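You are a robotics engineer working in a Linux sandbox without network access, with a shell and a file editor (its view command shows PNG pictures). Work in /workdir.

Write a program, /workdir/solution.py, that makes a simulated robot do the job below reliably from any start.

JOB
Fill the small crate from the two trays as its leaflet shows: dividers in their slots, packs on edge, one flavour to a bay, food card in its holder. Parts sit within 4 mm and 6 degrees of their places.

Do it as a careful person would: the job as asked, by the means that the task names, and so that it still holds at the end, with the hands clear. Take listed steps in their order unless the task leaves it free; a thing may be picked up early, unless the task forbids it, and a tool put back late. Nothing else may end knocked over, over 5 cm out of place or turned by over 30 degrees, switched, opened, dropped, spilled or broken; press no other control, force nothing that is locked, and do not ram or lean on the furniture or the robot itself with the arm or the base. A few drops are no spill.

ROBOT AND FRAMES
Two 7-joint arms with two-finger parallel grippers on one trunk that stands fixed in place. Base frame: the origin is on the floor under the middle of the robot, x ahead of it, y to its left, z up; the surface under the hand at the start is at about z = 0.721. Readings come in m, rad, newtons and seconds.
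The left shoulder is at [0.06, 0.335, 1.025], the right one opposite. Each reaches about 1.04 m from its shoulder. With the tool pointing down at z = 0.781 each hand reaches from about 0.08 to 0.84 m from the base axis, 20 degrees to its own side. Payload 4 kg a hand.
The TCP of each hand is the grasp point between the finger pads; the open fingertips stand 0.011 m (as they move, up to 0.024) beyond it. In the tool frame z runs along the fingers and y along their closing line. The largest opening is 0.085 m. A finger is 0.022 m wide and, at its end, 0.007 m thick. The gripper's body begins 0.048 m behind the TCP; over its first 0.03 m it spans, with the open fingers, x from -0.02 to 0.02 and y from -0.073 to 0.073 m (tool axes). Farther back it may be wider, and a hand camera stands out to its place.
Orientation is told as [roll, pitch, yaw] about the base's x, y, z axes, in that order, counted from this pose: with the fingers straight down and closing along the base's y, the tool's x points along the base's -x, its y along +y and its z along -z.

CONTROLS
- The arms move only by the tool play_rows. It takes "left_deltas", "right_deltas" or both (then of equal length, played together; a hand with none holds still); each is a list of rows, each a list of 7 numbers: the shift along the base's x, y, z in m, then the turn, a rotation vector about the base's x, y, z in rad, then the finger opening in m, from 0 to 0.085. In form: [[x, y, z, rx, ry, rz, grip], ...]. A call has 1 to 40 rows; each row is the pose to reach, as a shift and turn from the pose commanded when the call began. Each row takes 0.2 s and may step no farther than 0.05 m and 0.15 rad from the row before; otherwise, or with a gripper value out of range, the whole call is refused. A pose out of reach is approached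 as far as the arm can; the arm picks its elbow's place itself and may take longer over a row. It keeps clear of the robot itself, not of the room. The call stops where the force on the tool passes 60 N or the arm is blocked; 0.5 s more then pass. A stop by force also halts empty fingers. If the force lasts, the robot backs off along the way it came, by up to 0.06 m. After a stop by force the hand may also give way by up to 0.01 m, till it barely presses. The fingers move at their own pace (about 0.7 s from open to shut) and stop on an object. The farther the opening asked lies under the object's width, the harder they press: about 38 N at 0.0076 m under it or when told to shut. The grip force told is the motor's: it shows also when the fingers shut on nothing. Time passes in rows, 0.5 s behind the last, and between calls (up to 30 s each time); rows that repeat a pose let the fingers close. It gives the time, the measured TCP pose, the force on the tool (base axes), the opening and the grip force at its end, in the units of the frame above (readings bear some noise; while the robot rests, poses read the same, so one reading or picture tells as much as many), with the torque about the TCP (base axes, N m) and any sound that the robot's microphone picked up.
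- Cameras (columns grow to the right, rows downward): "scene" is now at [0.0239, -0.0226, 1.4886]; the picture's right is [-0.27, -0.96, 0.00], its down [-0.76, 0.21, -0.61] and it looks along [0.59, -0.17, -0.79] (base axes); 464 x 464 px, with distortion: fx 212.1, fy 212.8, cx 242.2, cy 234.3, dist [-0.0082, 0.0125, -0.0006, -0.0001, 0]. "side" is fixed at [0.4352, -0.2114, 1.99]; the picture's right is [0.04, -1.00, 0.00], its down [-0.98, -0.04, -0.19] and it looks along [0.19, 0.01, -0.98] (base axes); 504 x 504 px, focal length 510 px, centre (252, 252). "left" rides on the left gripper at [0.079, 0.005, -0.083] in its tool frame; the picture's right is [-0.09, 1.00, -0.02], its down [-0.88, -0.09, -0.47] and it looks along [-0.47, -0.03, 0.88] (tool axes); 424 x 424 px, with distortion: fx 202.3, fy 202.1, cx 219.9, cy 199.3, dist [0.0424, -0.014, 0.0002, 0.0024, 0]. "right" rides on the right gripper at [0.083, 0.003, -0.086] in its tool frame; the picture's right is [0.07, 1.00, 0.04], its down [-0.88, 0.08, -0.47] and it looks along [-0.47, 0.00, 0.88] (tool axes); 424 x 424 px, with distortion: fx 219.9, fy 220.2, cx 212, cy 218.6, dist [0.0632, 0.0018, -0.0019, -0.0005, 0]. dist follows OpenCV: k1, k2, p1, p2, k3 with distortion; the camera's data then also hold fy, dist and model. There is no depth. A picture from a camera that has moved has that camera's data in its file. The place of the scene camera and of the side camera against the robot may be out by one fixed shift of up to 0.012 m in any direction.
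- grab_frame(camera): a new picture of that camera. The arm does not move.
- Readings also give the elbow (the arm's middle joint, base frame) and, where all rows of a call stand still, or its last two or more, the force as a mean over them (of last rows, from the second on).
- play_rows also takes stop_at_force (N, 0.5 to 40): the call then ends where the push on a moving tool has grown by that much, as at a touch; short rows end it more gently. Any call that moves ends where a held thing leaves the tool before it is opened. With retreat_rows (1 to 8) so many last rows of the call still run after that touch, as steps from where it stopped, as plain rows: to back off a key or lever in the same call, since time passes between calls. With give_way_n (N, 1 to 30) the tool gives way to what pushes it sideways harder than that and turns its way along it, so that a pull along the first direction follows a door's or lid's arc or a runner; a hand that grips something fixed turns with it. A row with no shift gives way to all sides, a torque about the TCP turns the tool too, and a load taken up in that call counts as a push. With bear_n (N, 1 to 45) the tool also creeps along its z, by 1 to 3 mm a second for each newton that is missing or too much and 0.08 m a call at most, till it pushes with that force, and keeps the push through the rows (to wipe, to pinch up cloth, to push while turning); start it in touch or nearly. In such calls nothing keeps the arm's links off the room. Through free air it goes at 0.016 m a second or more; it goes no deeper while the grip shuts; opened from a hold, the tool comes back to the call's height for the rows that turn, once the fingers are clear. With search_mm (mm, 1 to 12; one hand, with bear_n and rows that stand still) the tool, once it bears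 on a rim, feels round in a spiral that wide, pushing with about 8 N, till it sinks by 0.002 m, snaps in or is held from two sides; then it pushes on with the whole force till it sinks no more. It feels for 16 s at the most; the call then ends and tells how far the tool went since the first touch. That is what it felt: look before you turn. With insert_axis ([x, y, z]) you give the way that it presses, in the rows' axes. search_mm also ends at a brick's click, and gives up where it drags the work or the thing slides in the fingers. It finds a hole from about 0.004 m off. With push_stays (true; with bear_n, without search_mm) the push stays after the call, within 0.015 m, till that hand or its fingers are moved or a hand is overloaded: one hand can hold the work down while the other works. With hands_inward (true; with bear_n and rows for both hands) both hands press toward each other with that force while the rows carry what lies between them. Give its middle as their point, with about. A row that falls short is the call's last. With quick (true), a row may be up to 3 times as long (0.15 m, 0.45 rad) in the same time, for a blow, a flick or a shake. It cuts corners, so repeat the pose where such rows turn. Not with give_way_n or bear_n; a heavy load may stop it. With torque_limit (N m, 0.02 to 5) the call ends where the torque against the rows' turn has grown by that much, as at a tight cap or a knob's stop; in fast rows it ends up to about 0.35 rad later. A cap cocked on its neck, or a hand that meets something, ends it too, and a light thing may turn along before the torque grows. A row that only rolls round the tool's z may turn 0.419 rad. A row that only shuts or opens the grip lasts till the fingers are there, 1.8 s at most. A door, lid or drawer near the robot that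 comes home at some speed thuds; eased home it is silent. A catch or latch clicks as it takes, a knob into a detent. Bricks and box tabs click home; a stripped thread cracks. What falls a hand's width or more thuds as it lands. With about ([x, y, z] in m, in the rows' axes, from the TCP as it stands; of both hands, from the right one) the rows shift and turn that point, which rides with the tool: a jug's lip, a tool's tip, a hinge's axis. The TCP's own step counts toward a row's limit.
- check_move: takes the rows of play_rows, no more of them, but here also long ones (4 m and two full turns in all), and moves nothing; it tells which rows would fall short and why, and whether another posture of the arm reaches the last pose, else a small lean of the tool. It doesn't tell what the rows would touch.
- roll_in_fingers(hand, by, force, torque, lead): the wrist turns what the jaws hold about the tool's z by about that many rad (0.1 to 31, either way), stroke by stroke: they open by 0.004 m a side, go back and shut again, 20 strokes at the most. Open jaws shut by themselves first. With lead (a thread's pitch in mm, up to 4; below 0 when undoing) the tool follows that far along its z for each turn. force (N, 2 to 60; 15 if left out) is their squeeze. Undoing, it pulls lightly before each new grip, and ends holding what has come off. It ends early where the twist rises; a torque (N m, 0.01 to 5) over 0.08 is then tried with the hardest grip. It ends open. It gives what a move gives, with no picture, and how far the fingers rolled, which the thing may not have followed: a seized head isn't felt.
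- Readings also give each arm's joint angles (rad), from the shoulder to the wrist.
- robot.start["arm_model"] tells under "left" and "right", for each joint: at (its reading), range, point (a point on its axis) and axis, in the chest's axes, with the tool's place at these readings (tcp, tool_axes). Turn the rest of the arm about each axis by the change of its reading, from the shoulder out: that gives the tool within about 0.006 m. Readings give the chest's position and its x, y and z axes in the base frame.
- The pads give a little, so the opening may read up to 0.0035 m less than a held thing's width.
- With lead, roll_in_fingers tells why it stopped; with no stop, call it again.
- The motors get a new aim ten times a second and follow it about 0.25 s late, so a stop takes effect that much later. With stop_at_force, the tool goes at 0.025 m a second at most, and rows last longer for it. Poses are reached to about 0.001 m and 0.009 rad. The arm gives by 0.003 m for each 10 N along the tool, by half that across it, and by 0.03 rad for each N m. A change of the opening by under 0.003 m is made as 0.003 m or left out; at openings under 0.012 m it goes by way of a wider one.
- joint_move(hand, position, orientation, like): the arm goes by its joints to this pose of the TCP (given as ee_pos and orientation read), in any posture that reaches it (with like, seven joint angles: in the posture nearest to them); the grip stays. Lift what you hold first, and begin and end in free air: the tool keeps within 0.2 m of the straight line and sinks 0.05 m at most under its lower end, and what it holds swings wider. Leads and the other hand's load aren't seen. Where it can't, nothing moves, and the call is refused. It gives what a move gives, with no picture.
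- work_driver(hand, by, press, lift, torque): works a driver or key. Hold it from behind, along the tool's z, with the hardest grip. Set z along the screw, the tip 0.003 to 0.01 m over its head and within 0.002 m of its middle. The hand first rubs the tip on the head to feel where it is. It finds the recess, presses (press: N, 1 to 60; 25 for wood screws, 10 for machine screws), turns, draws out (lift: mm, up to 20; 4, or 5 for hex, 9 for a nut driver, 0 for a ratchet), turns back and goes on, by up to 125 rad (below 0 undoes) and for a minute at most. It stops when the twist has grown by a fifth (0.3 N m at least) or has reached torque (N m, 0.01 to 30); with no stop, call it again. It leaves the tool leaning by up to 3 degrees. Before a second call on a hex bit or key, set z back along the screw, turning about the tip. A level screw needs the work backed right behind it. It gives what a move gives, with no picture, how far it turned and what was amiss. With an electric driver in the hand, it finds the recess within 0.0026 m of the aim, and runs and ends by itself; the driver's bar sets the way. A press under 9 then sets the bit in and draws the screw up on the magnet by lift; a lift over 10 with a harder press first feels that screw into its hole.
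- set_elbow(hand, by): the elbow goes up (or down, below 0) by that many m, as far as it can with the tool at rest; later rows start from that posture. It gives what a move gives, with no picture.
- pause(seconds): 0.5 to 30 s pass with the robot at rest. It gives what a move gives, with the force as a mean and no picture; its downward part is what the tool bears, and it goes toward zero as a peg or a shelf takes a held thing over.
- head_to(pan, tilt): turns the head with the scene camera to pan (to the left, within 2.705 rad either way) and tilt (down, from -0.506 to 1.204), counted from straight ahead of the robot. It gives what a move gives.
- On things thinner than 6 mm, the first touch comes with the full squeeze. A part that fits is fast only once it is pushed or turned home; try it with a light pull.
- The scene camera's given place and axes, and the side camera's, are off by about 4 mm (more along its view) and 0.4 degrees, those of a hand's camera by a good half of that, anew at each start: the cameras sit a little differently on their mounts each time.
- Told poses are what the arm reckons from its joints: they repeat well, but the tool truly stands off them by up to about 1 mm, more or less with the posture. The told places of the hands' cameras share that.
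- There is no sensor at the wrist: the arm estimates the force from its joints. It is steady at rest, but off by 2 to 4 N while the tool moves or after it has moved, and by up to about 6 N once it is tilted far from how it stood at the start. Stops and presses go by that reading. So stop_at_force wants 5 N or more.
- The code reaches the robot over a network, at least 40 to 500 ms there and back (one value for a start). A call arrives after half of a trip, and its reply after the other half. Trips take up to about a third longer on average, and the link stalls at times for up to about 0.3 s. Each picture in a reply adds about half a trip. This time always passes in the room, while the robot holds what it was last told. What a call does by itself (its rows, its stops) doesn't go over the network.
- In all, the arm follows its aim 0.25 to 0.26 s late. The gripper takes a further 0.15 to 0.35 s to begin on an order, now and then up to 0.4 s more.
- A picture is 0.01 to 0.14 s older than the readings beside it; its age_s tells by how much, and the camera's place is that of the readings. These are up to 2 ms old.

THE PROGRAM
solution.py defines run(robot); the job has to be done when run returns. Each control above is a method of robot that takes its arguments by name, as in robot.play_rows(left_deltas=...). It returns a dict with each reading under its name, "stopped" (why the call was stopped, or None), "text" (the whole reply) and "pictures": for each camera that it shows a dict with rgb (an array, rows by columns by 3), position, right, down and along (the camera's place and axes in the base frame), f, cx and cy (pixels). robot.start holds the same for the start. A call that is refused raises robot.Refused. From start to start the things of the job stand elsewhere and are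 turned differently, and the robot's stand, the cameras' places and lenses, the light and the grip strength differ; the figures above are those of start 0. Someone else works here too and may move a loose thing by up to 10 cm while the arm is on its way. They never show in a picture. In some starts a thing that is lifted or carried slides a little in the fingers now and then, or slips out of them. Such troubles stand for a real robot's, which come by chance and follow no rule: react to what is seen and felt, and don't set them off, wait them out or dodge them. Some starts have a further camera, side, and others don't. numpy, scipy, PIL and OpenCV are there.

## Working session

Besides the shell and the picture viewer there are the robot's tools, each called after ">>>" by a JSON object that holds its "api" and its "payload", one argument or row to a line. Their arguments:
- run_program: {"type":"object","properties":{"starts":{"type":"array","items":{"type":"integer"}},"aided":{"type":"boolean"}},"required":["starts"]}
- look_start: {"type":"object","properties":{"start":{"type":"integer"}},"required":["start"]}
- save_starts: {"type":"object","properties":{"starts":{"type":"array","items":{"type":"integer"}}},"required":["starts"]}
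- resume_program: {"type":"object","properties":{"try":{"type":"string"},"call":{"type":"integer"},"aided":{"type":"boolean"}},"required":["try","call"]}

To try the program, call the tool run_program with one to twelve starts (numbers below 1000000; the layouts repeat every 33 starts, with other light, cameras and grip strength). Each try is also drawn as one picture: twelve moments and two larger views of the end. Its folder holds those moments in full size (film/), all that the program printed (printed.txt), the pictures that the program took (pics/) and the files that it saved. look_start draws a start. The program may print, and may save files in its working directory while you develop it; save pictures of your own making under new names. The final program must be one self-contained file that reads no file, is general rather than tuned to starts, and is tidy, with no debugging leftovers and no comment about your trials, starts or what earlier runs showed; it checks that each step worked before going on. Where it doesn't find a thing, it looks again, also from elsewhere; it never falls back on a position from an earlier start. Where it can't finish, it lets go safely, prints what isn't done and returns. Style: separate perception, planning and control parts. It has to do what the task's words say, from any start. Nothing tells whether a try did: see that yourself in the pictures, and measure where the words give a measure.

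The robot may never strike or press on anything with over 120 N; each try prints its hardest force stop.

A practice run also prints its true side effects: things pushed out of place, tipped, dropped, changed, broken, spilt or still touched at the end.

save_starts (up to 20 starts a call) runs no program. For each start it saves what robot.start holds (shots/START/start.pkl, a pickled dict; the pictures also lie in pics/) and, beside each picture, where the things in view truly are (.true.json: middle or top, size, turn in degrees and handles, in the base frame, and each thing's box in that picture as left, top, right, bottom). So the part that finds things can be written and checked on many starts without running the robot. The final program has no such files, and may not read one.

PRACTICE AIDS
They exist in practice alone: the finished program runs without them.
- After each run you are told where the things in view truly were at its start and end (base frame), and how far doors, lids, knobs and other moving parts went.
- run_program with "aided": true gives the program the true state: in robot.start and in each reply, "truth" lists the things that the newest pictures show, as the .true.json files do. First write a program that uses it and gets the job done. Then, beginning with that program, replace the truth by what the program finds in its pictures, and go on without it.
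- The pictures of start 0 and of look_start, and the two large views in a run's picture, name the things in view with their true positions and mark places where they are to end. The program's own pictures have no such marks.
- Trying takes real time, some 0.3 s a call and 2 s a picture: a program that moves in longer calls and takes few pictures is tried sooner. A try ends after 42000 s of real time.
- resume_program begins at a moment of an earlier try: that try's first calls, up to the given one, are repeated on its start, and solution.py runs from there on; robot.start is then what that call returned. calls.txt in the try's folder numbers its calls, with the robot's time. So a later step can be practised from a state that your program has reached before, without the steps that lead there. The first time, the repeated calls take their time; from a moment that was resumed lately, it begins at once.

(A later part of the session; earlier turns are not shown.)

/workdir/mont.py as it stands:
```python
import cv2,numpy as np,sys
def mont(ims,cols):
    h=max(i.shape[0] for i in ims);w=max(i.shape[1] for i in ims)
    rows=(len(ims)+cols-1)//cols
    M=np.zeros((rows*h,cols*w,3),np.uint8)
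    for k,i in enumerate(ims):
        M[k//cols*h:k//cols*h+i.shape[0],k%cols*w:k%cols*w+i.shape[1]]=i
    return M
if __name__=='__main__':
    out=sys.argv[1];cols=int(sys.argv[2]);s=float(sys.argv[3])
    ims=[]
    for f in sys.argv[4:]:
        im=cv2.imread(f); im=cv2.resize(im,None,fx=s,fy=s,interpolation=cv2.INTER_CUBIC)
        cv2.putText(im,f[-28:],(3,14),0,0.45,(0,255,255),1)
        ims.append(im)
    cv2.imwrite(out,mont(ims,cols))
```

View /workdir/v/a.png

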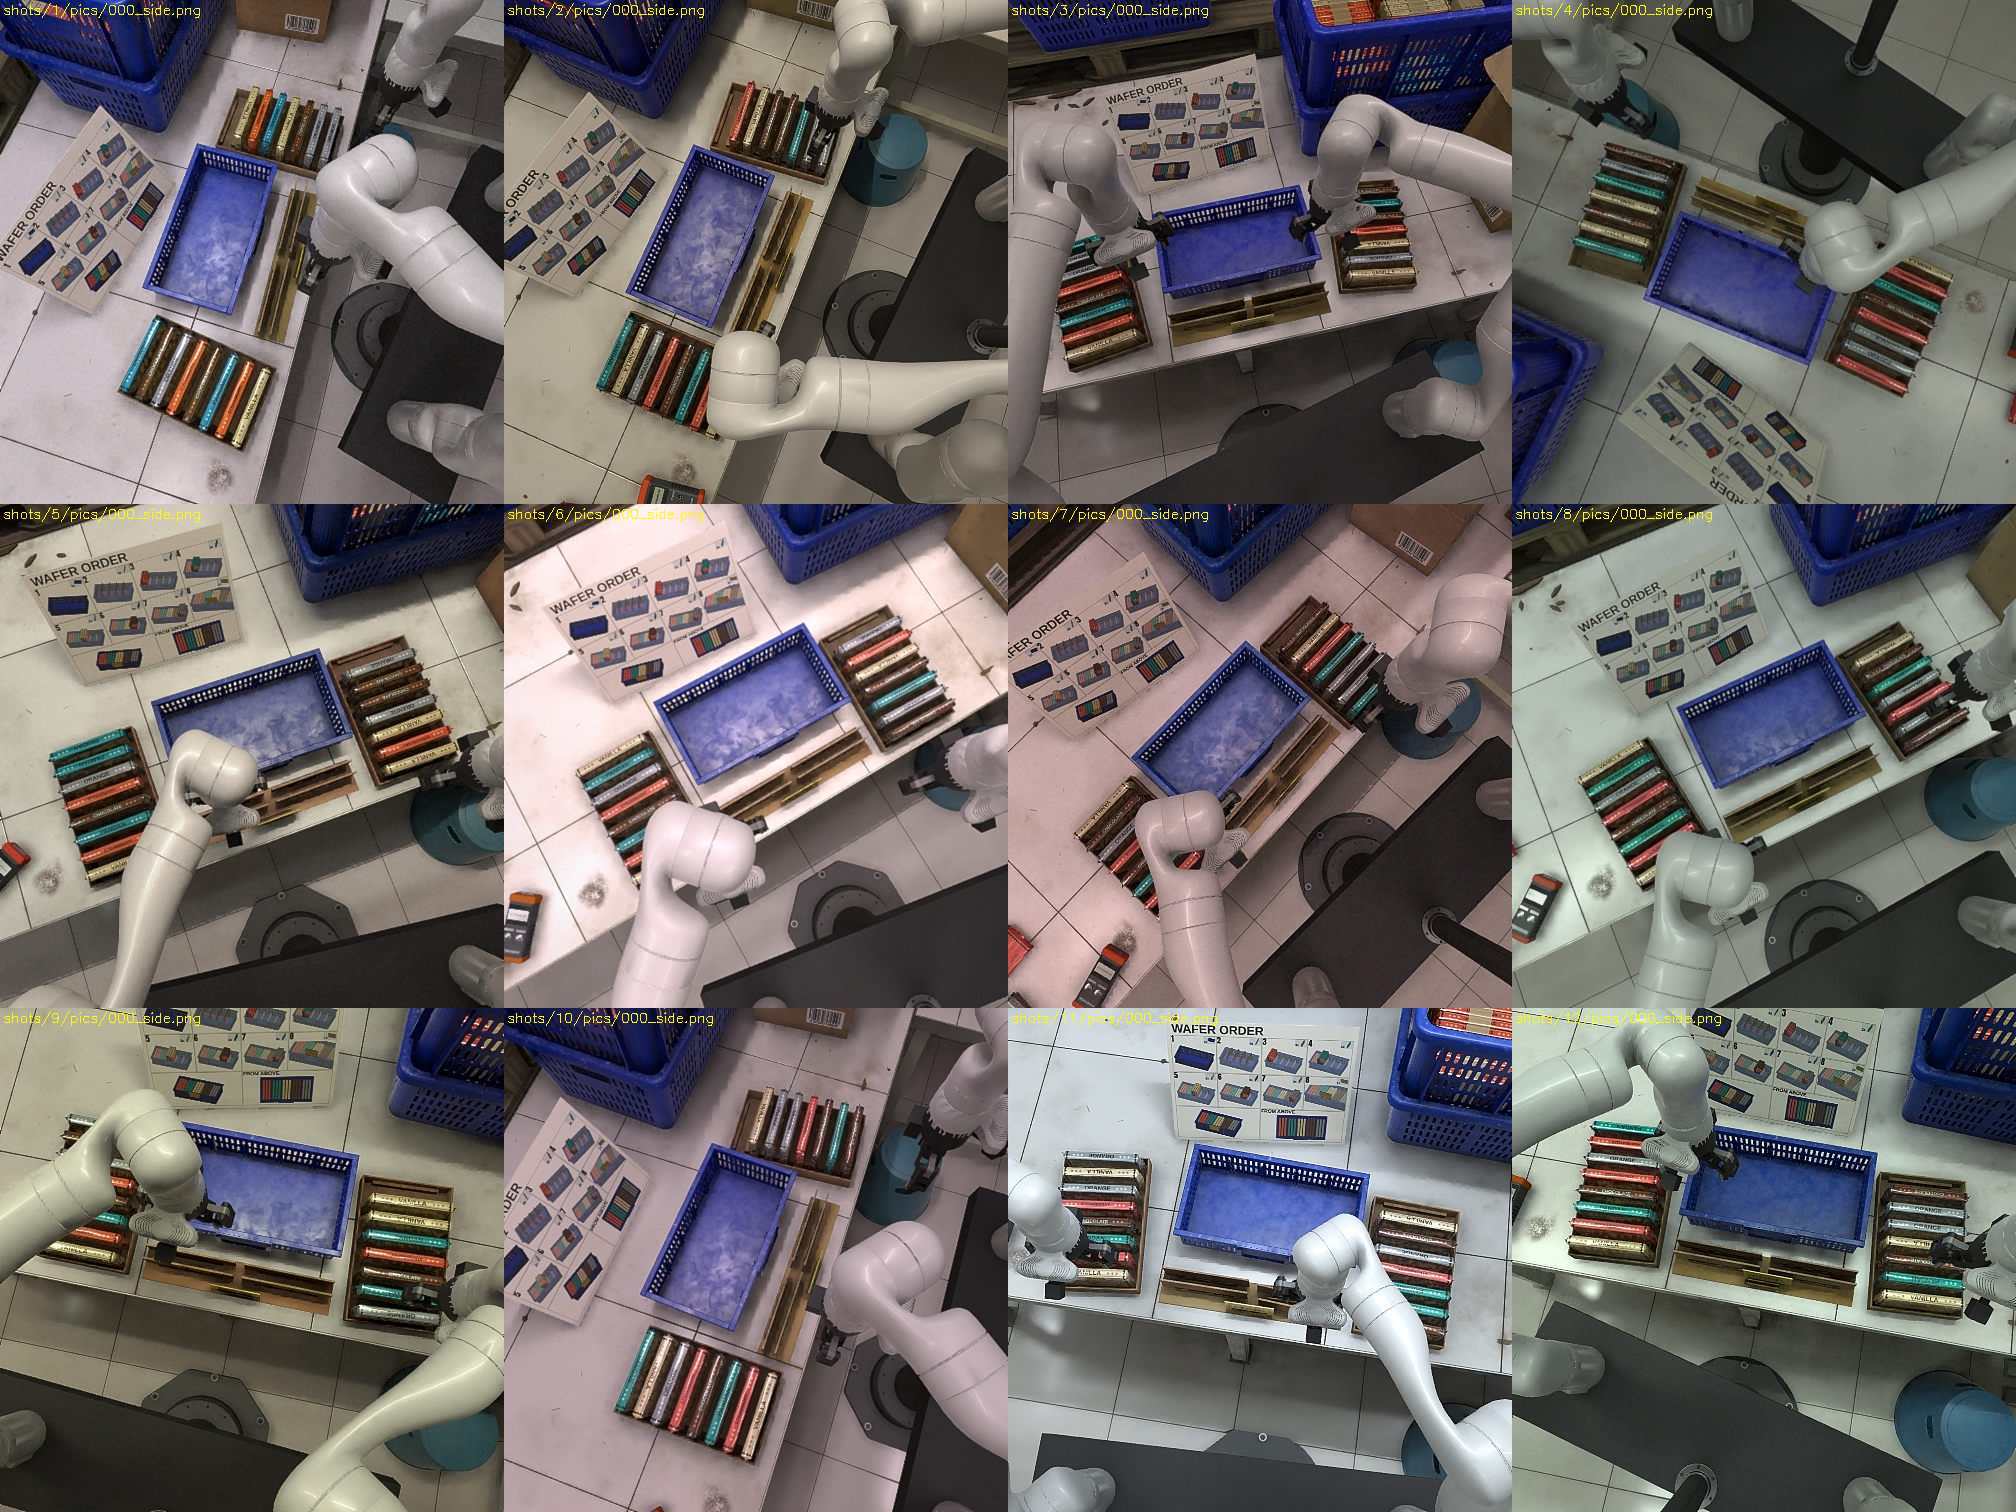

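View /workdir/v/b.png

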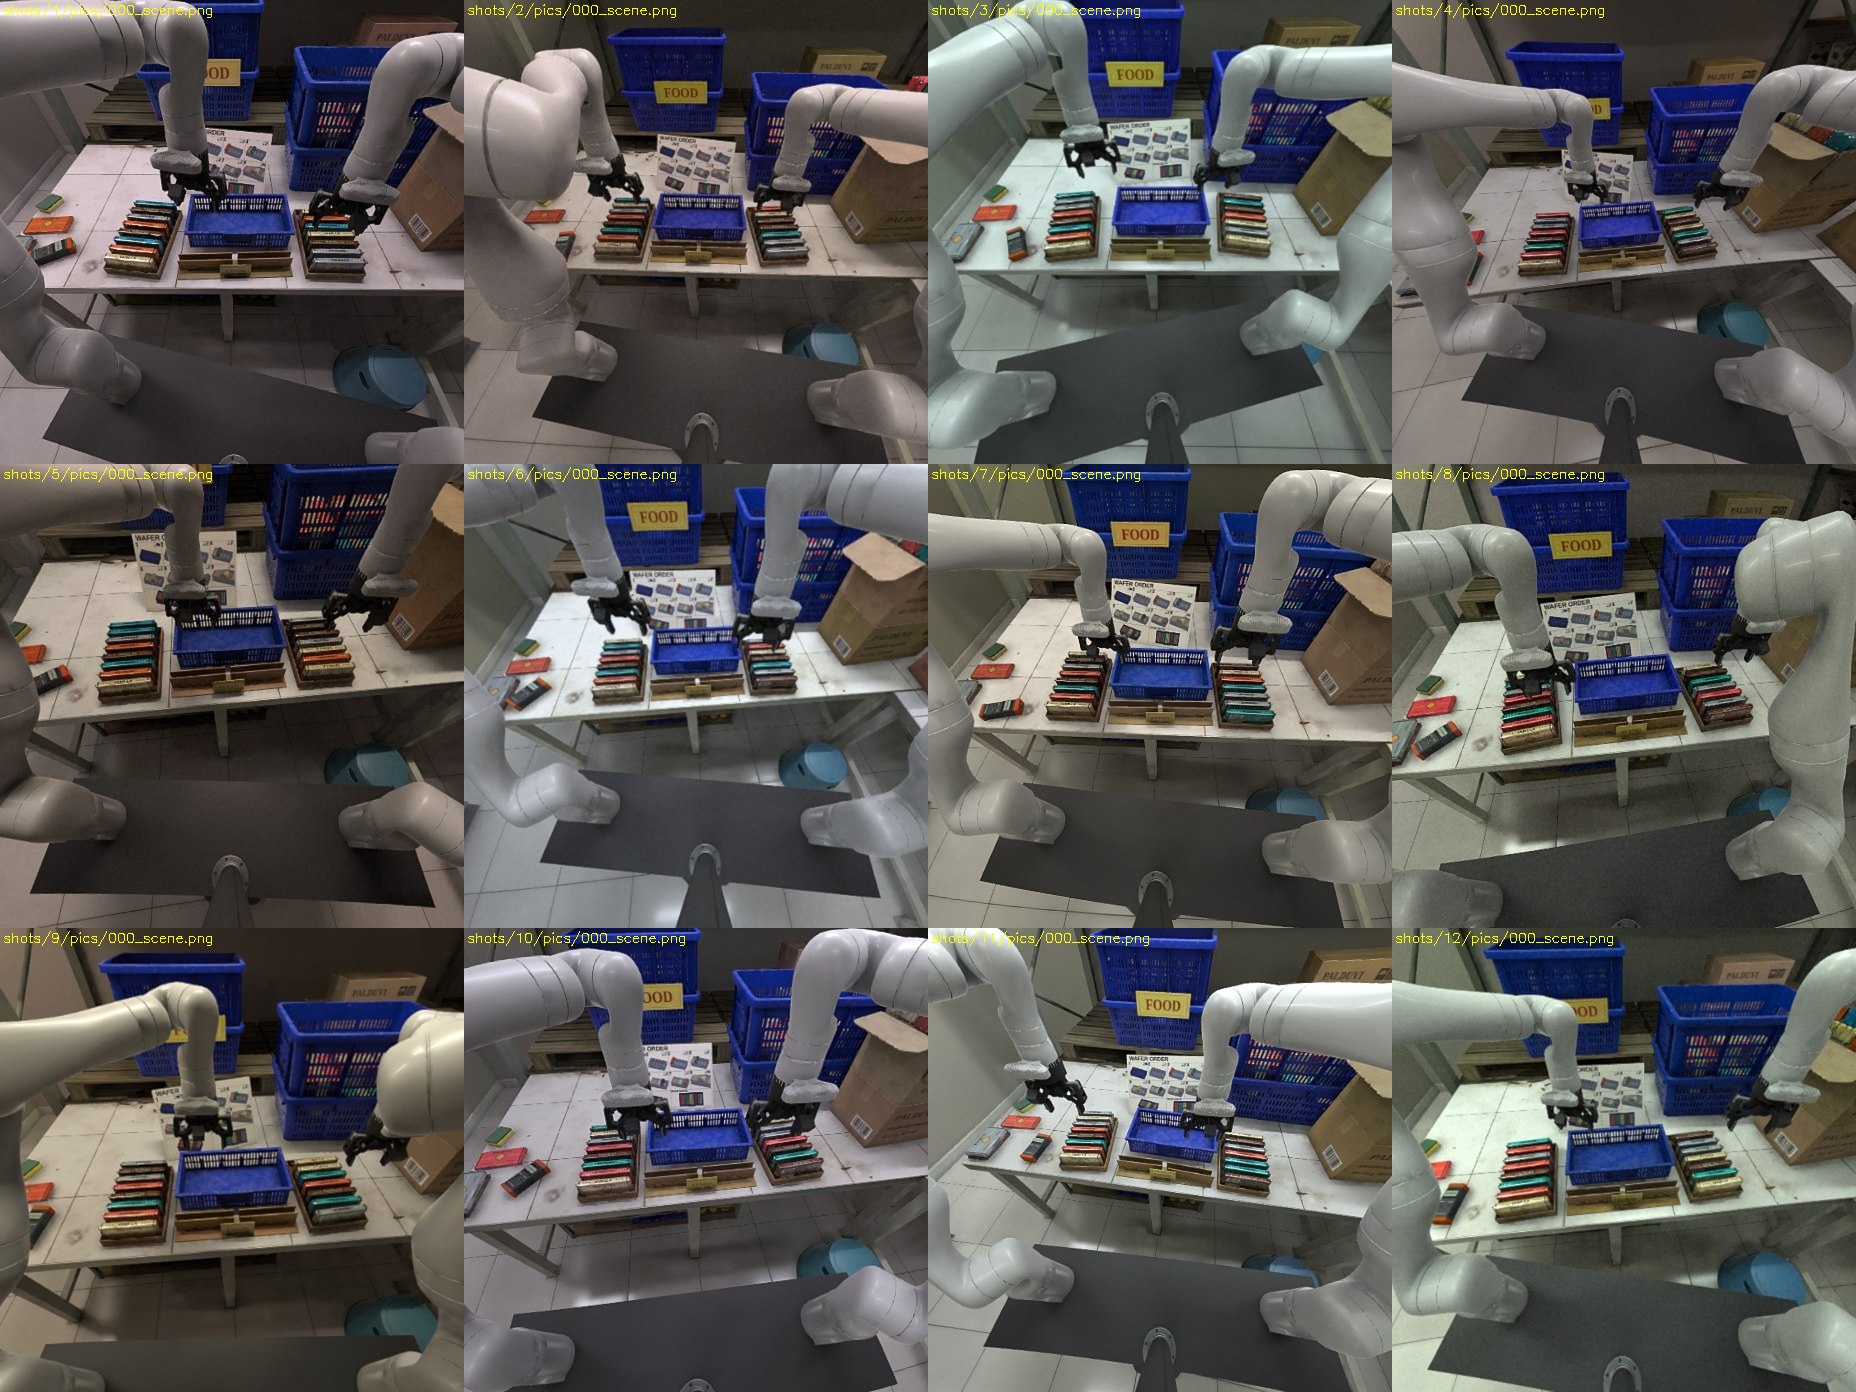

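```bash
cd /workdir; cat > tr.py <<'E'
import json,pickle,numpy as np
def truth(s):
    th={}
    for c in ['scene','side','left','right']:
        try:
            for t in json.load(open(f'shots/{s}/pics/000_{c}.true.json'))['things']:
                th[(t['name'],tuple(t['centre']))]=t
        except FileNotFoundError: pass
    return list(th.values())
E
python3 - <<'E'
from tr import *
for s in range(33):
    T=truth(s)
    cr=[t for t in T if 'crate' in t['name']][0]
    a=np.radians(cr['yaw']+90); R=np.array([[np.cos(a),np.sin(a)],[-np.sin(a),np.cos(a)]])
    print('--',s,cr['centre'],cr['yaw']+90)
    L=[]
    for t in T:
        if t is cr: continue
        p=R@(np.array(t['centre'][:2])-cr['centre'][:2])
        L.append((t['name'][:6],round(p[0]*1000),round(p[1]*1000),round((t['centre'][2]-cr['centre'][2])*1000),round((t['yaw']-cr['yaw']+90)%360-90),t['tilt']))
    print('  ',' '.join('%s(%d,%d,%d|%d,%s)'%l for l in sorted(L,key=lambda l:(l[0] not in('card d','food c'),l[2]>0,l[1]))))
E
```

```text
-- 0 [0.759, -0.24, 0.771] -11.0
   card d(-186,-108,-13|180,0) card d(-156,-109,-13|180,0) food c(-222,19,-9|179,0) card d(-186,107,-13|0,0) card d(-156,107,-13|0,0) pandan(-167,-340,-2|180,0) pandan(-8,-343,-2|-1,0) vanill(33,-343,-2|-1,0) vanill(-199,388,-2|-6,0) strawb(-159,385,-2|-6,0) pandan(-119,380,-2|-6,0) chocol(-79,376,-2|-6,0) strawb(-40,371,-2|-6,0) orange(0,368,-2|-6,0) chocol(40,364,-2|174,0)
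-- 1 [0.688, 0.147, 0.767] 13.0
   card d(-199,-93,-13|182,0) card d(-170,-91,-13|182,0) food c(-231,14,-9|182,0) card d(-206,123,-13|2,0) card d(-176,125,-13|2,0) pandan(-62,-346,-2|178,0) vanill(18,-347,-2|178,0) vanill(-210,388,-2|-7,0) strawb(-171,383,-2|-7,0) pandan(-131,378,-2|-7,0) chocol(-91,373,-2|-7,0) strawb(-52,368,-2|-7,0) orange(-12,363,-2|-7,0) chocol(27,358,-2|-6,0) pandan(67,352,-2|174,0)
-- 2 [0.684, 0.12, 0.769] 7.0
   card d(-186,-107,-13|180,0) card d(-157,-108,-13|180,0) food c(-214,1,-9|180,0) card d(-185,109,-13|0,0) card d(-156,109,-13|0,0) pandan(-123,-357,-2|5,0) chocol(-84,-353,-2|183,0) vanill(-197,346,-2|0,0) strawb(-157,346,-2|0,0) pandan(-117,346,-2|0,0) chocol(-78,345,-2|0,0) strawb(-37,345,-2|0,0) orange(3,344,-2|0,0) vanill(43,344,-2|180,0) pandan(82,344,-2|180,0)
-- 3 [0.616, -0.141, 0.767] -12.0
   card d(-188,-106,-13|180,0) card d(-158,-106,-13|180,0) food c(-216,2,-9|0,0) card d(-187,110,-13|0,0) card d(-158,109,-13|0,0) vanill(-175,-349,-2|-9,0) chocol(-18,-374,-2|172,0) pandan(22,-379,-2|172,0) vanill(-201,369,-2|7,0) strawb(-161,375,-2|7,0) pandan(-122,380,-2|7,0) chocol(-82,384,-2|7,0) strawb(-42,390,-2|7,0) orange(-2,395,-2|7,0) pandan(77,407,-2|187,0)
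-- 4 [0.603, 0.103, 0.766] 14.0
   food c(-215,-1,-9|180,0) card d(-185,-110,-13|180,0) card d(-155,-109,-13|180,0) card d(-186,107,-13|0,0) card d(-157,107,-13|0,0) pandan(-116,-347,-2|6,0) chocol(-37,-339,-2|186,0) vanill(3,-335,-2|186,0) pandan(42,-331,-2|186,0) vanill(-201,365,-2|-3,0) strawb(-160,363,-2|-3,0) pandan(-120,362,-2|-3,0) chocol(-81,359,-2|-3,0) strawb(-40,357,-2|-3,0) orange(0,355,-2|-3,0)
-- 5 [0.7, 0.029, 0.779] 6.0
   card d(-186,-95,-13|182,0) card d(-157,-94,-13|182,0) food c(-225,16,-9|182,0) card d(-191,121,-13|2,0) card d(-162,122,-13|2,0) vanill(-122,-339,-2|182,0) chocol(-2,-336,-2|181,0) vanill(-212,363,-2|2,0) strawb(-172,364,-2|2,0) pandan(-132,366,-2|2,0) chocol(-92,368,-2|2,0) strawb(-52,368,-2|2,0) orange(-12,370,-2|2,0) pandan(28,371,-2|182,0) pandan(67,373,-2|182,0)
-- 6 [0.746, 0.112, 0.773] 8.0
   food c(-232,-2,-9|182,0) card d(-200,-109,-13|182,0) card d(-171,-108,-13|182,0) card d(-206,107,-13|2,0) card d(-178,108,-13|2,0) chocol(-223,-336,-2|180,0) pandan(-143,-336,-2|0,0) vanill(-227,343,-2|2,0) strawb(-187,344,-2|2,0) pandan(-147,346,-2|2,0) chocol(-107,346,-2|2,0) strawb(-67,348,-2|2,0) orange(-28,349,-2|2,0) pandan(13,350,-2|2,0) vanill(52,351,-2|2,0)
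-- 7 [0.658, 0.058, 0.77] 4.0
   food c(-214,-2,-9|181,0) card d(-183,-109,-13|181,0) card d(-154,-110,-13|181,0) card d(-187,106,-13|1,0) card d(-159,107,-13|1,0) pandan(-208,-336,-2|180,0) pandan(-88,-338,-2|180,0) vanill(-198,346,-2|0,0) strawb(-158,346,-2|0,0) pandan(-118,345,-2|0,0) chocol(-78,345,-2|0,0) strawb(-39,346,-2|0,0) orange(1,345,-2|0,0) chocol(41,345,-2|0,0) vanill(81,345,-2|180,0)
-- 8 [0.716, -0.121, 0.766] -1.0
   card d(-204,-98,-13|180,0) card d(-175,-97,-13|180,0) food c(-224,12,-9|180,0) card d(-203,118,-13|0,0) card d(-174,119,-13|0,0) chocol(-215,-355,-2|184,0) pandan(-55,-344,-2|4,0) vanill(-209,370,-2|7,0) strawb(-170,375,-2|7,0) pandan(-130,380,-2|7,0) chocol(-90,383,-2|7,0) strawb(-51,388,-2|7,0) orange(-11,393,-2|7,0) pandan(29,397,-2|7,0) vanill(69,403,-2|7,0)
-- 9 [0.678, -0.008, 0.773] 4.0
   card d(-186,-107,-13|180,0) card d(-157,-107,-13|180,0) food c(-214,1,-9|0,0) card d(-185,108,-13|0,0) card d(-156,108,-13|0,0) pandan(-162,-344,-2|1,0) pandan(-43,-339,-2|3,0) vanill(38,-334,-2|3,0) vanill(-197,346,-2|0,0) strawb(-157,346,-2|0,0) pandan(-117,345,-2|0,0) chocol(-77,345,-2|0,0) strawb(-37,344,-2|0,0) orange(3,345,-2|0,0) chocol(43,344,-2|-1,0)
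-- 10 [0.727, -0.092, 0.777] -1.0
   card d(-199,-99,-13|181,0) card d(-170,-98,-13|181,0) food c(-231,8,-9|182,0) card d(-205,116,-13|1,0) card d(-176,118,-13|1,0) chocol(-208,-360,-2|186,0) pandan(-168,-356,-2|186,0) vanill(-221,346,-2|2,0) strawb(-181,348,-2|2,0) pandan(-141,349,-2|2,0) chocol(-101,350,-2|2,0) strawb(-61,351,-2|2,0) orange(-21,353,-2|2,0) vanill(19,353,-2|182,0) pandan(59,355,-2|182,0)
-- 11 [0.711, 0.022, 0.771] -4.0
   card d(-215,-105,-13|178,0) card d(-185,-96,-13|177,0) food c(-231,11,-9|182,0) card d(-205,119,-13|2,0) card d(-176,120,-13|2,0) chocol(-216,-328,-2|179,0) pandan(-176,-328,-2|179,0) pandan(-135,-329,-2|180,0) vanill(-227,373,-2|8,0) strawb(-187,379,-2|8,0) pandan(-147,385,-2|8,0) chocol(-107,390,-2|8,0) strawb(-69,395,-2|8,0) orange(-29,401,-2|8,0) vanill(11,407,-2|188,0)
-- 12 [0.597, 0.099, 0.769] 13.0
   food c(-201,-12,-9|180,0) card d(-185,-109,-13|180,0) card d(-156,-109,-13|180,0) card d(-187,107,-13|0,0) card d(-157,107,-13|0,0) vanill(-193,-348,-2|4,0) pandan(-153,-346,-2|184,0) chocol(-113,-343,-2|184,0) vanill(-204,348,-2|4,0) strawb(-164,350,-2|4,0) pandan(-124,353,-2|4,0) chocol(-84,356,-2|4,0) strawb(-44,359,-2|4,0) orange(-5,362,-2|4,0) pandan(76,368,-2|184,0)
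-- 13 [0.745, -0.075, 0.765] -3.0
   card d(-187,-107,-13|180,0) card d(-158,-106,-13|180,0) food c(-205,5,-9|178,0) card d(-186,109,-13|0,0) card d(-157,109,-13|0,0) chocol(-210,-338,-2|181,0) vanill(-130,-337,-2|180,0) pandan(-89,-337,-2|180,0) pandan(-9,-336,-2|1,0) vanill(-199,398,-2|-7,0) strawb(-159,393,-2|-7,0) pandan(-120,389,-2|-7,0) chocol(-79,384,-2|-7,0) strawb(-40,379,-2|-7,0) orange(0,376,-2|-7,0)
-- 14 [0.736, 0.001, 0.771] 10.0
   card d(-206,-94,-13|176,0) card d(-178,-95,-13|176,0) food c(-229,16,-9|176,0) card d(-193,121,-13|-4,0) card d(-164,119,-13|-4,0) vanill(-181,-329,-2|-1,0) pandan(-141,-329,-2|179,0) pandan(-101,-330,-2|-1,0) chocol(-21,-332,-2|179,0) vanill(-195,442,-2|-6,0) strawb(-156,438,-2|-6,0) pandan(-116,434,-2|-6,0) chocol(-77,430,-2|-6,0) strawb(-37,426,-2|-6,0) orange(3,422,-2|-6,0)
-- 15 [0.645, 0.011, 0.767] 3.0
   food c(-215,0,-9|180,0) card d(-186,-107,-13|180,0) card d(-168,-102,-13|179,0) card d(-186,108,-13|0,0) card d(-157,108,-13|0,0) pandan(-196,-335,-2|177,0) vanill(-156,-337,-2|176,0) pandan(-76,-341,-2|176,0) vanill(-199,345,-2|0,0) strawb(-159,345,-2|0,0) pandan(-119,345,-2|0,0) chocol(-79,345,-2|0,0) strawb(-39,345,-2|0,0) orange(1,344,-2|0,0) chocol(40,344,-2|181,0)
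-- 16 [0.686, -0.085, 0.775] -7.0
   card d(-176,-82,-13|181,0) card d(-147,-83,-13|181,0) food c(-207,25,-9|181,0) card d(-180,133,-13|1,0) card d(-150,134,-13|1,0) chocol(-198,-327,-2|171,0) pandan(-119,-338,-2|171,0) vanill(-191,411,-2|-6,0) strawb(-152,407,-2|-6,0) pandan(-112,401,-2|-6,0) chocol(-72,397,-2|-6,0) strawb(-32,393,-2|-6,0) orange(8,389,-2|-6,0) vanill(47,385,-2|174,0) pandan(88,378,-2|174,0)
-- 17 [0.639, 0.217, 0.768] 14.0
   food c(-215,-2,-9|180,0) card d(-198,-103,-13|179,0) card d(-156,-109,-13|180,0) card d(-187,106,-13|0,0) card d(-158,106,-13|0,0) chocol(-201,-372,-2|190,0) pandan(-161,-366,-2|9,0) pandan(-82,-354,-2|9,0) vanill(-3,-340,-2|9,0) vanill(-202,343,-2|0,0) strawb(-163,344,-2|0,0) pandan(-122,344,-2|0,0) chocol(-82,344,-2|0,0) strawb(-42,344,-2|0,0) orange(-3,345,-2|0,0)
-- 18 [0.657, -0.039, 0.775] 2.0
   food c(-231,-6,-9|181,0) card d(-200,-113,-13|181,0) card d(-171,-113,-13|181,0) card d(-206,102,-13|1,0) card d(-177,103,-13|1,0) chocol(-138,-341,-2|-2,0) pandan(-98,-344,-2|178,0) vanill(-58,-344,-2|-1,0) pandan(62,-348,-2|-1,0) vanill(-233,342,-2|6,0) strawb(-193,346,-2|6,0) pandan(-154,351,-2|6,0) chocol(-114,354,-2|6,0) strawb(-74,358,-2|6,0) orange(-34,362,-2|6,0)
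-- 19 [0.766, -0.211, 0.762] -9.0
   card d(-185,-107,-13|180,0) card d(-157,-108,-13|180,0) food c(-206,10,-9|182,0) card d(-185,108,-13|0,0) card d(-157,108,-13|0,0) chocol(-171,-349,-2|182,0) pandan(30,-341,-2|182,0) vanill(-200,355,-2|0,0) strawb(-159,354,-2|0,0) pandan(-120,355,-2|0,0) chocol(-79,354,-2|0,0) strawb(-40,354,-2|0,0) orange(1,353,-2|0,0) vanill(40,353,-2|180,0) pandan(80,353,-2|180,0)
-- 20 [0.669, -0.175, 0.761] -12.0
   card d(-186,-107,-13|180,0) card d(-157,-107,-13|180,0) food c(-215,1,-9|180,0) card d(-185,109,-13|0,0) card d(-156,109,-13|0,0) pandan(-159,-339,-2|173,0) chocol(-41,-352,-2|173,0) pandan(39,-362,-2|-7,0) vanill(-197,347,-2|0,0) strawb(-157,346,-2|0,0) pandan(-117,345,-2|0,0) chocol(-78,345,-2|0,0) strawb(-37,345,-2|0,0) orange(2,345,-2|0,0) vanill(43,345,-2|180,0)
-- 21 [0.756, -0.208, 0.76] -10.0
   card d(-185,-109,-13|180,0) card d(-156,-109,-13|180,0) food c(-223,5,-9|180,0) card d(-185,107,-13|0,0) card d(-157,107,-13|0,0) vanill(-189,-332,-2|-1,0) pandan(-109,-336,-2|-3,0) chocol(-70,-337,-2|-3,0) vanill(-199,429,-2|-8,0) strawb(-159,424,-2|-8,0) pandan(-120,419,-2|-8,0) chocol(-80,412,-2|-8,0) strawb(-39,407,-2|-8,0) orange(0,402,-2|-8,0) pandan(80,390,-2|172,0)
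-- 22 [0.646, -0.108, 0.779] 0.0
   card d(-186,-106,-13|180,0) card d(-157,-107,-13|180,0) food c(-214,2,-9|180,0) card d(-185,110,-13|0,0) card d(-156,109,-13|0,0) chocol(-168,-338,-2|-4,0) pandan(-128,-341,-2|176,0) vanill(-197,348,-2|1,0) strawb(-157,349,-2|1,0) pandan(-117,350,-2|1,0) chocol(-77,351,-2|1,0) strawb(-37,351,-2|1,0) orange(3,352,-2|1,0) vanill(43,353,-2|181,0) pandan(83,354,-2|181,0)
-- 23 [0.741, -0.221, 0.778] -7.0
   card d(-210,-79,-13|178,0) card d(-181,-80,-13|178,0) food c(-234,30,-9|178,0) card d(-201,137,-13|-2,0) card d(-172,136,-13|-2,0) pandan(-232,-308,-2|171,0) chocol(-114,-326,-2|-9,0) vanill(-203,390,-2|-7,0) strawb(-163,385,-2|-7,0) pandan(-123,381,-2|-7,0) chocol(-84,377,-2|-7,0) strawb(-45,371,-2|-7,0) orange(-5,367,-2|-7,0) pandan(35,362,-2|173,0) vanill(75,358,-2|173,0)
-- 24 [0.699, -0.074, 0.779] -3.0
   card d(-187,-107,-13|180,0) card d(-158,-107,-13|180,0) food c(-215,1,-9|180,0) card d(-186,108,-13|0,0) card d(-157,109,-13|0,0) pandan(-155,-340,-2|175,0) chocol(-76,-346,-2|175,0) vanill(-195,363,-2|7,0) strawb(-155,368,-2|7,0) pandan(-116,373,-2|7,0) chocol(-76,378,-2|7,0) strawb(-37,383,-2|7,0) orange(3,387,-2|7,0) pandan(43,391,-2|7,0) vanill(82,398,-2|7,0)
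-- 25 [0.65, -0.006, 0.763] 8.0
   food c(-215,0,-9|180,0) card d(-186,-108,-13|180,0) card d(-157,-108,-13|180,0) card d(-187,108,-13|0,0) card d(-158,108,-13|0,0) vanill(-200,-330,-2|177,0) pandan(-160,-332,-2|178,0) pandan(40,-339,-2|177,0) vanill(-201,345,-2|0,0) strawb(-161,345,-2|0,0) pandan(-121,345,-2|0,0) chocol(-81,346,-2|0,0) strawb(-41,345,-2|0,0) orange(-1,345,-2|0,0) chocol(40,346,-2|181,0)
-- 26 [0.724, 0.162, 0.778] 10.0
   card d(-215,-95,-13|180,0) card d(-167,-102,-13|180,0) food c(-232,3,-9|180,0) card d(-195,115,-13|180,0) card d(-167,115,-13|180,0) pandan(-134,-343,-2|6,0) chocol(-54,-337,-2|184,0) vanill(-206,366,-2|-1,0) strawb(-165,366,-2|-1,0) pandan(-125,365,-2|-1,0) chocol(-85,364,-2|-1,0) strawb(-46,363,-2|-1,0) orange(-5,363,-2|-1,0) pandan(34,363,-2|-1,0) vanill(75,361,-2|-1,0)
-- 27 [0.672, -0.096, 0.768] -7.0
   card d(-190,-96,-13|180,0) card d(-161,-95,-13|180,0) food c(-218,13,-9|180,0) card d(-189,121,-13|0,0) card d(-160,120,-13|0,0) vanill(-190,-322,-2|175,0) pandan(-71,-332,-2|-5,0) pandan(9,-339,-2|175,0) vanill(-201,384,-2|-1,0) strawb(-161,383,-2|-1,0) pandan(-122,383,-2|-1,0) chocol(-81,382,-2|-1,0) strawb(-41,382,-2|-1,0) orange(-2,382,-2|-1,0) chocol(79,380,-2|0,0)
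-- 28 [0.729, -0.017, 0.768] 5.0
   card d(-187,-101,-13|180,0) card d(-157,-102,-13|180,0) food c(-215,7,-9|180,0) card d(-187,115,-13|0,0) card d(-158,114,-13|0,0) pandan(-72,-361,-2|181,0) chocol(9,-361,-2|1,0) vanill(-194,354,-2|10,0) strawb(-155,362,-2|10,0) pandan(-115,368,-2|10,0) chocol(-76,375,-2|10,0) strawb(-37,382,-2|10,0) orange(3,388,-2|10,0) pandan(42,394,-2|10,0) vanill(81,403,-2|10,0)
-- 29 [0.696, 0.148, 0.763] 9.0
   food c(-215,-1,-9|180,0) card d(-185,-109,-13|180,0) card d(-156,-109,-13|180,0) card d(-187,107,-13|0,0) card d(-158,107,-13|0,0) pandan(-196,-336,-2|180,0) chocol(-157,-337,-2|180,0) vanill(-77,-336,-2|1,0) vanill(-203,344,-2|0,0) strawb(-162,344,-2|0,0) pandan(-123,344,-2|0,0) chocol(-83,345,-2|0,0) strawb(-43,345,-2|0,0) orange(-3,346,-2|0,0) pandan(37,345,-2|0,0)
-- 30 [0.669, -0.187, 0.778] -8.0
   food c(-216,-4,-9|180,0) card d(-186,-112,-13|180,0) card d(-158,-112,-13|180,0) card d(-187,104,-13|0,0) card d(-158,104,-13|0,0) pandan(-170,-353,-2|-4,0) pandan(-49,-361,-2|-3,0) vanill(30,-367,-2|-6,0) chocol(70,-371,-2|176,0) vanill(-205,356,-2|-2,0) strawb(-164,355,-2|-2,0) pandan(-124,353,-2|-2,0) chocol(-85,351,-2|-2,0) strawb(-44,349,-2|-2,0) orange(-4,348,-2|-2,0)
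-- 31 [0.609, 0.068, 0.761] 4.0
   card d(-194,-103,-13|181,0) card d(-165,-103,-13|181,0) food c(-223,5,-9|181,0) card d(-196,113,-13|1,0) card d(-167,113,-13|1,0) chocol(-72,-352,-2|169,0) pandan(-33,-359,-2|169,0) vanill(-211,351,-2|5,0) strawb(-172,354,-2|5,0) pandan(-131,357,-2|5,0) chocol(-92,360,-2|5,0) strawb(-52,363,-2|5,0) orange(-12,367,-2|5,0) vanill(28,369,-2|185,0) pandan(67,373,-2|185,0)
-- 32 [0.644, -0.224, 0.776] -8.0
   card d(-207,-95,-13|180,0) card d(-179,-95,-13|180,0) food c(-226,16,-9|181,0) card d(-206,122,-13|0,0) card d(-177,122,-13|0,0) chocol(-56,-342,-2|0,0) pandan(-16,-341,-2|0,0) pandan(25,-342,-2|180,0) vanill(-220,374,-2|-3,0) strawb(-179,372,-2|-3,0) pandan(-140,370,-2|-3,0) chocol(-100,368,-2|-3,0) strawb(-60,366,-2|-3,0) orange(-20,364,-2|-3,0) vanill(20,362,-2|-3,0)
```

>>> {"api": "look_start", "payload": {
  "start": 21
}}

```text
time: 0.0
left_ee_pos: [0.5428, 0.0247, 1.0749]
left_orientation: [-0.002, 0.0, -0.002]
left_contact_force: [0.0, 0.0, 0.0]
left_moment: [0.0, 0.0, 0.0]
left_gripper_width: 0.0853
left_grasp_force: 0.0
left_joint angles: [0.461, 0.674, -0.255, 0.819, 0.157, 1.663, 2.496]
left_elbow: [0.2971, 0.2191, 1.354]
right_ee_pos: [0.5015, -0.5786, 1.0657]
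right_orientation: [0.0, 0.0, 0.0]
right_contact_force: [0.0, 0.0, 0.0]
right_moment: [0.0, 0.0, 0.0]
right_gripper_width: 0.0853
right_grasp_force: 0.0
right_joint angles: [-0.164, 0.511, 0.63, 1.187, -0.293, 1.529, -2.398]
right_elbow: [0.265, -0.3709, 1.3902]
chest position: [-0.0, -0.0, 1.0248]
chest axes: [[1.0, 0.0, 0.0], [0.0, 1.0, 0.0], [0.0, 0.0, 1.0]]
head pan, tilt: [-0.201, 0.873]
pictures: runs/003_start21/pics/000_scene.png, runs/003_start21/pics/000_right.png, runs/003_start21/pics/000_left.png, runs/003_start21/pics/000_side.png
```

View /workdir/runs/003_start21/pics/000_side.png

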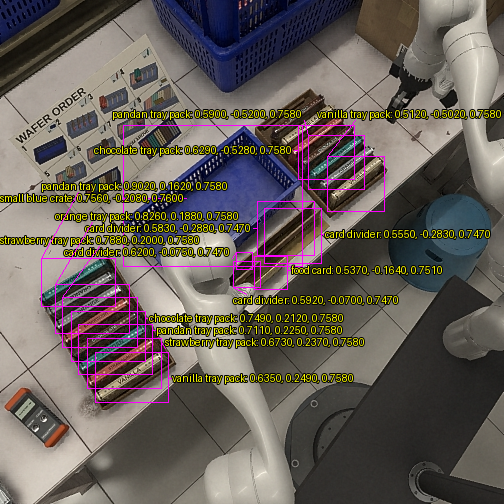

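```bash
cd /workdir; python3 mont.py v/a.png 5 0.8 shots/{13,14,15,16,17,18,19,20,21,22,23,24,25,26,27,28,29,30,31,32}/pics/000_side.png; ls runs runs/*
```

```text
runs:
003_start21

runs/003_start21:
pics
```

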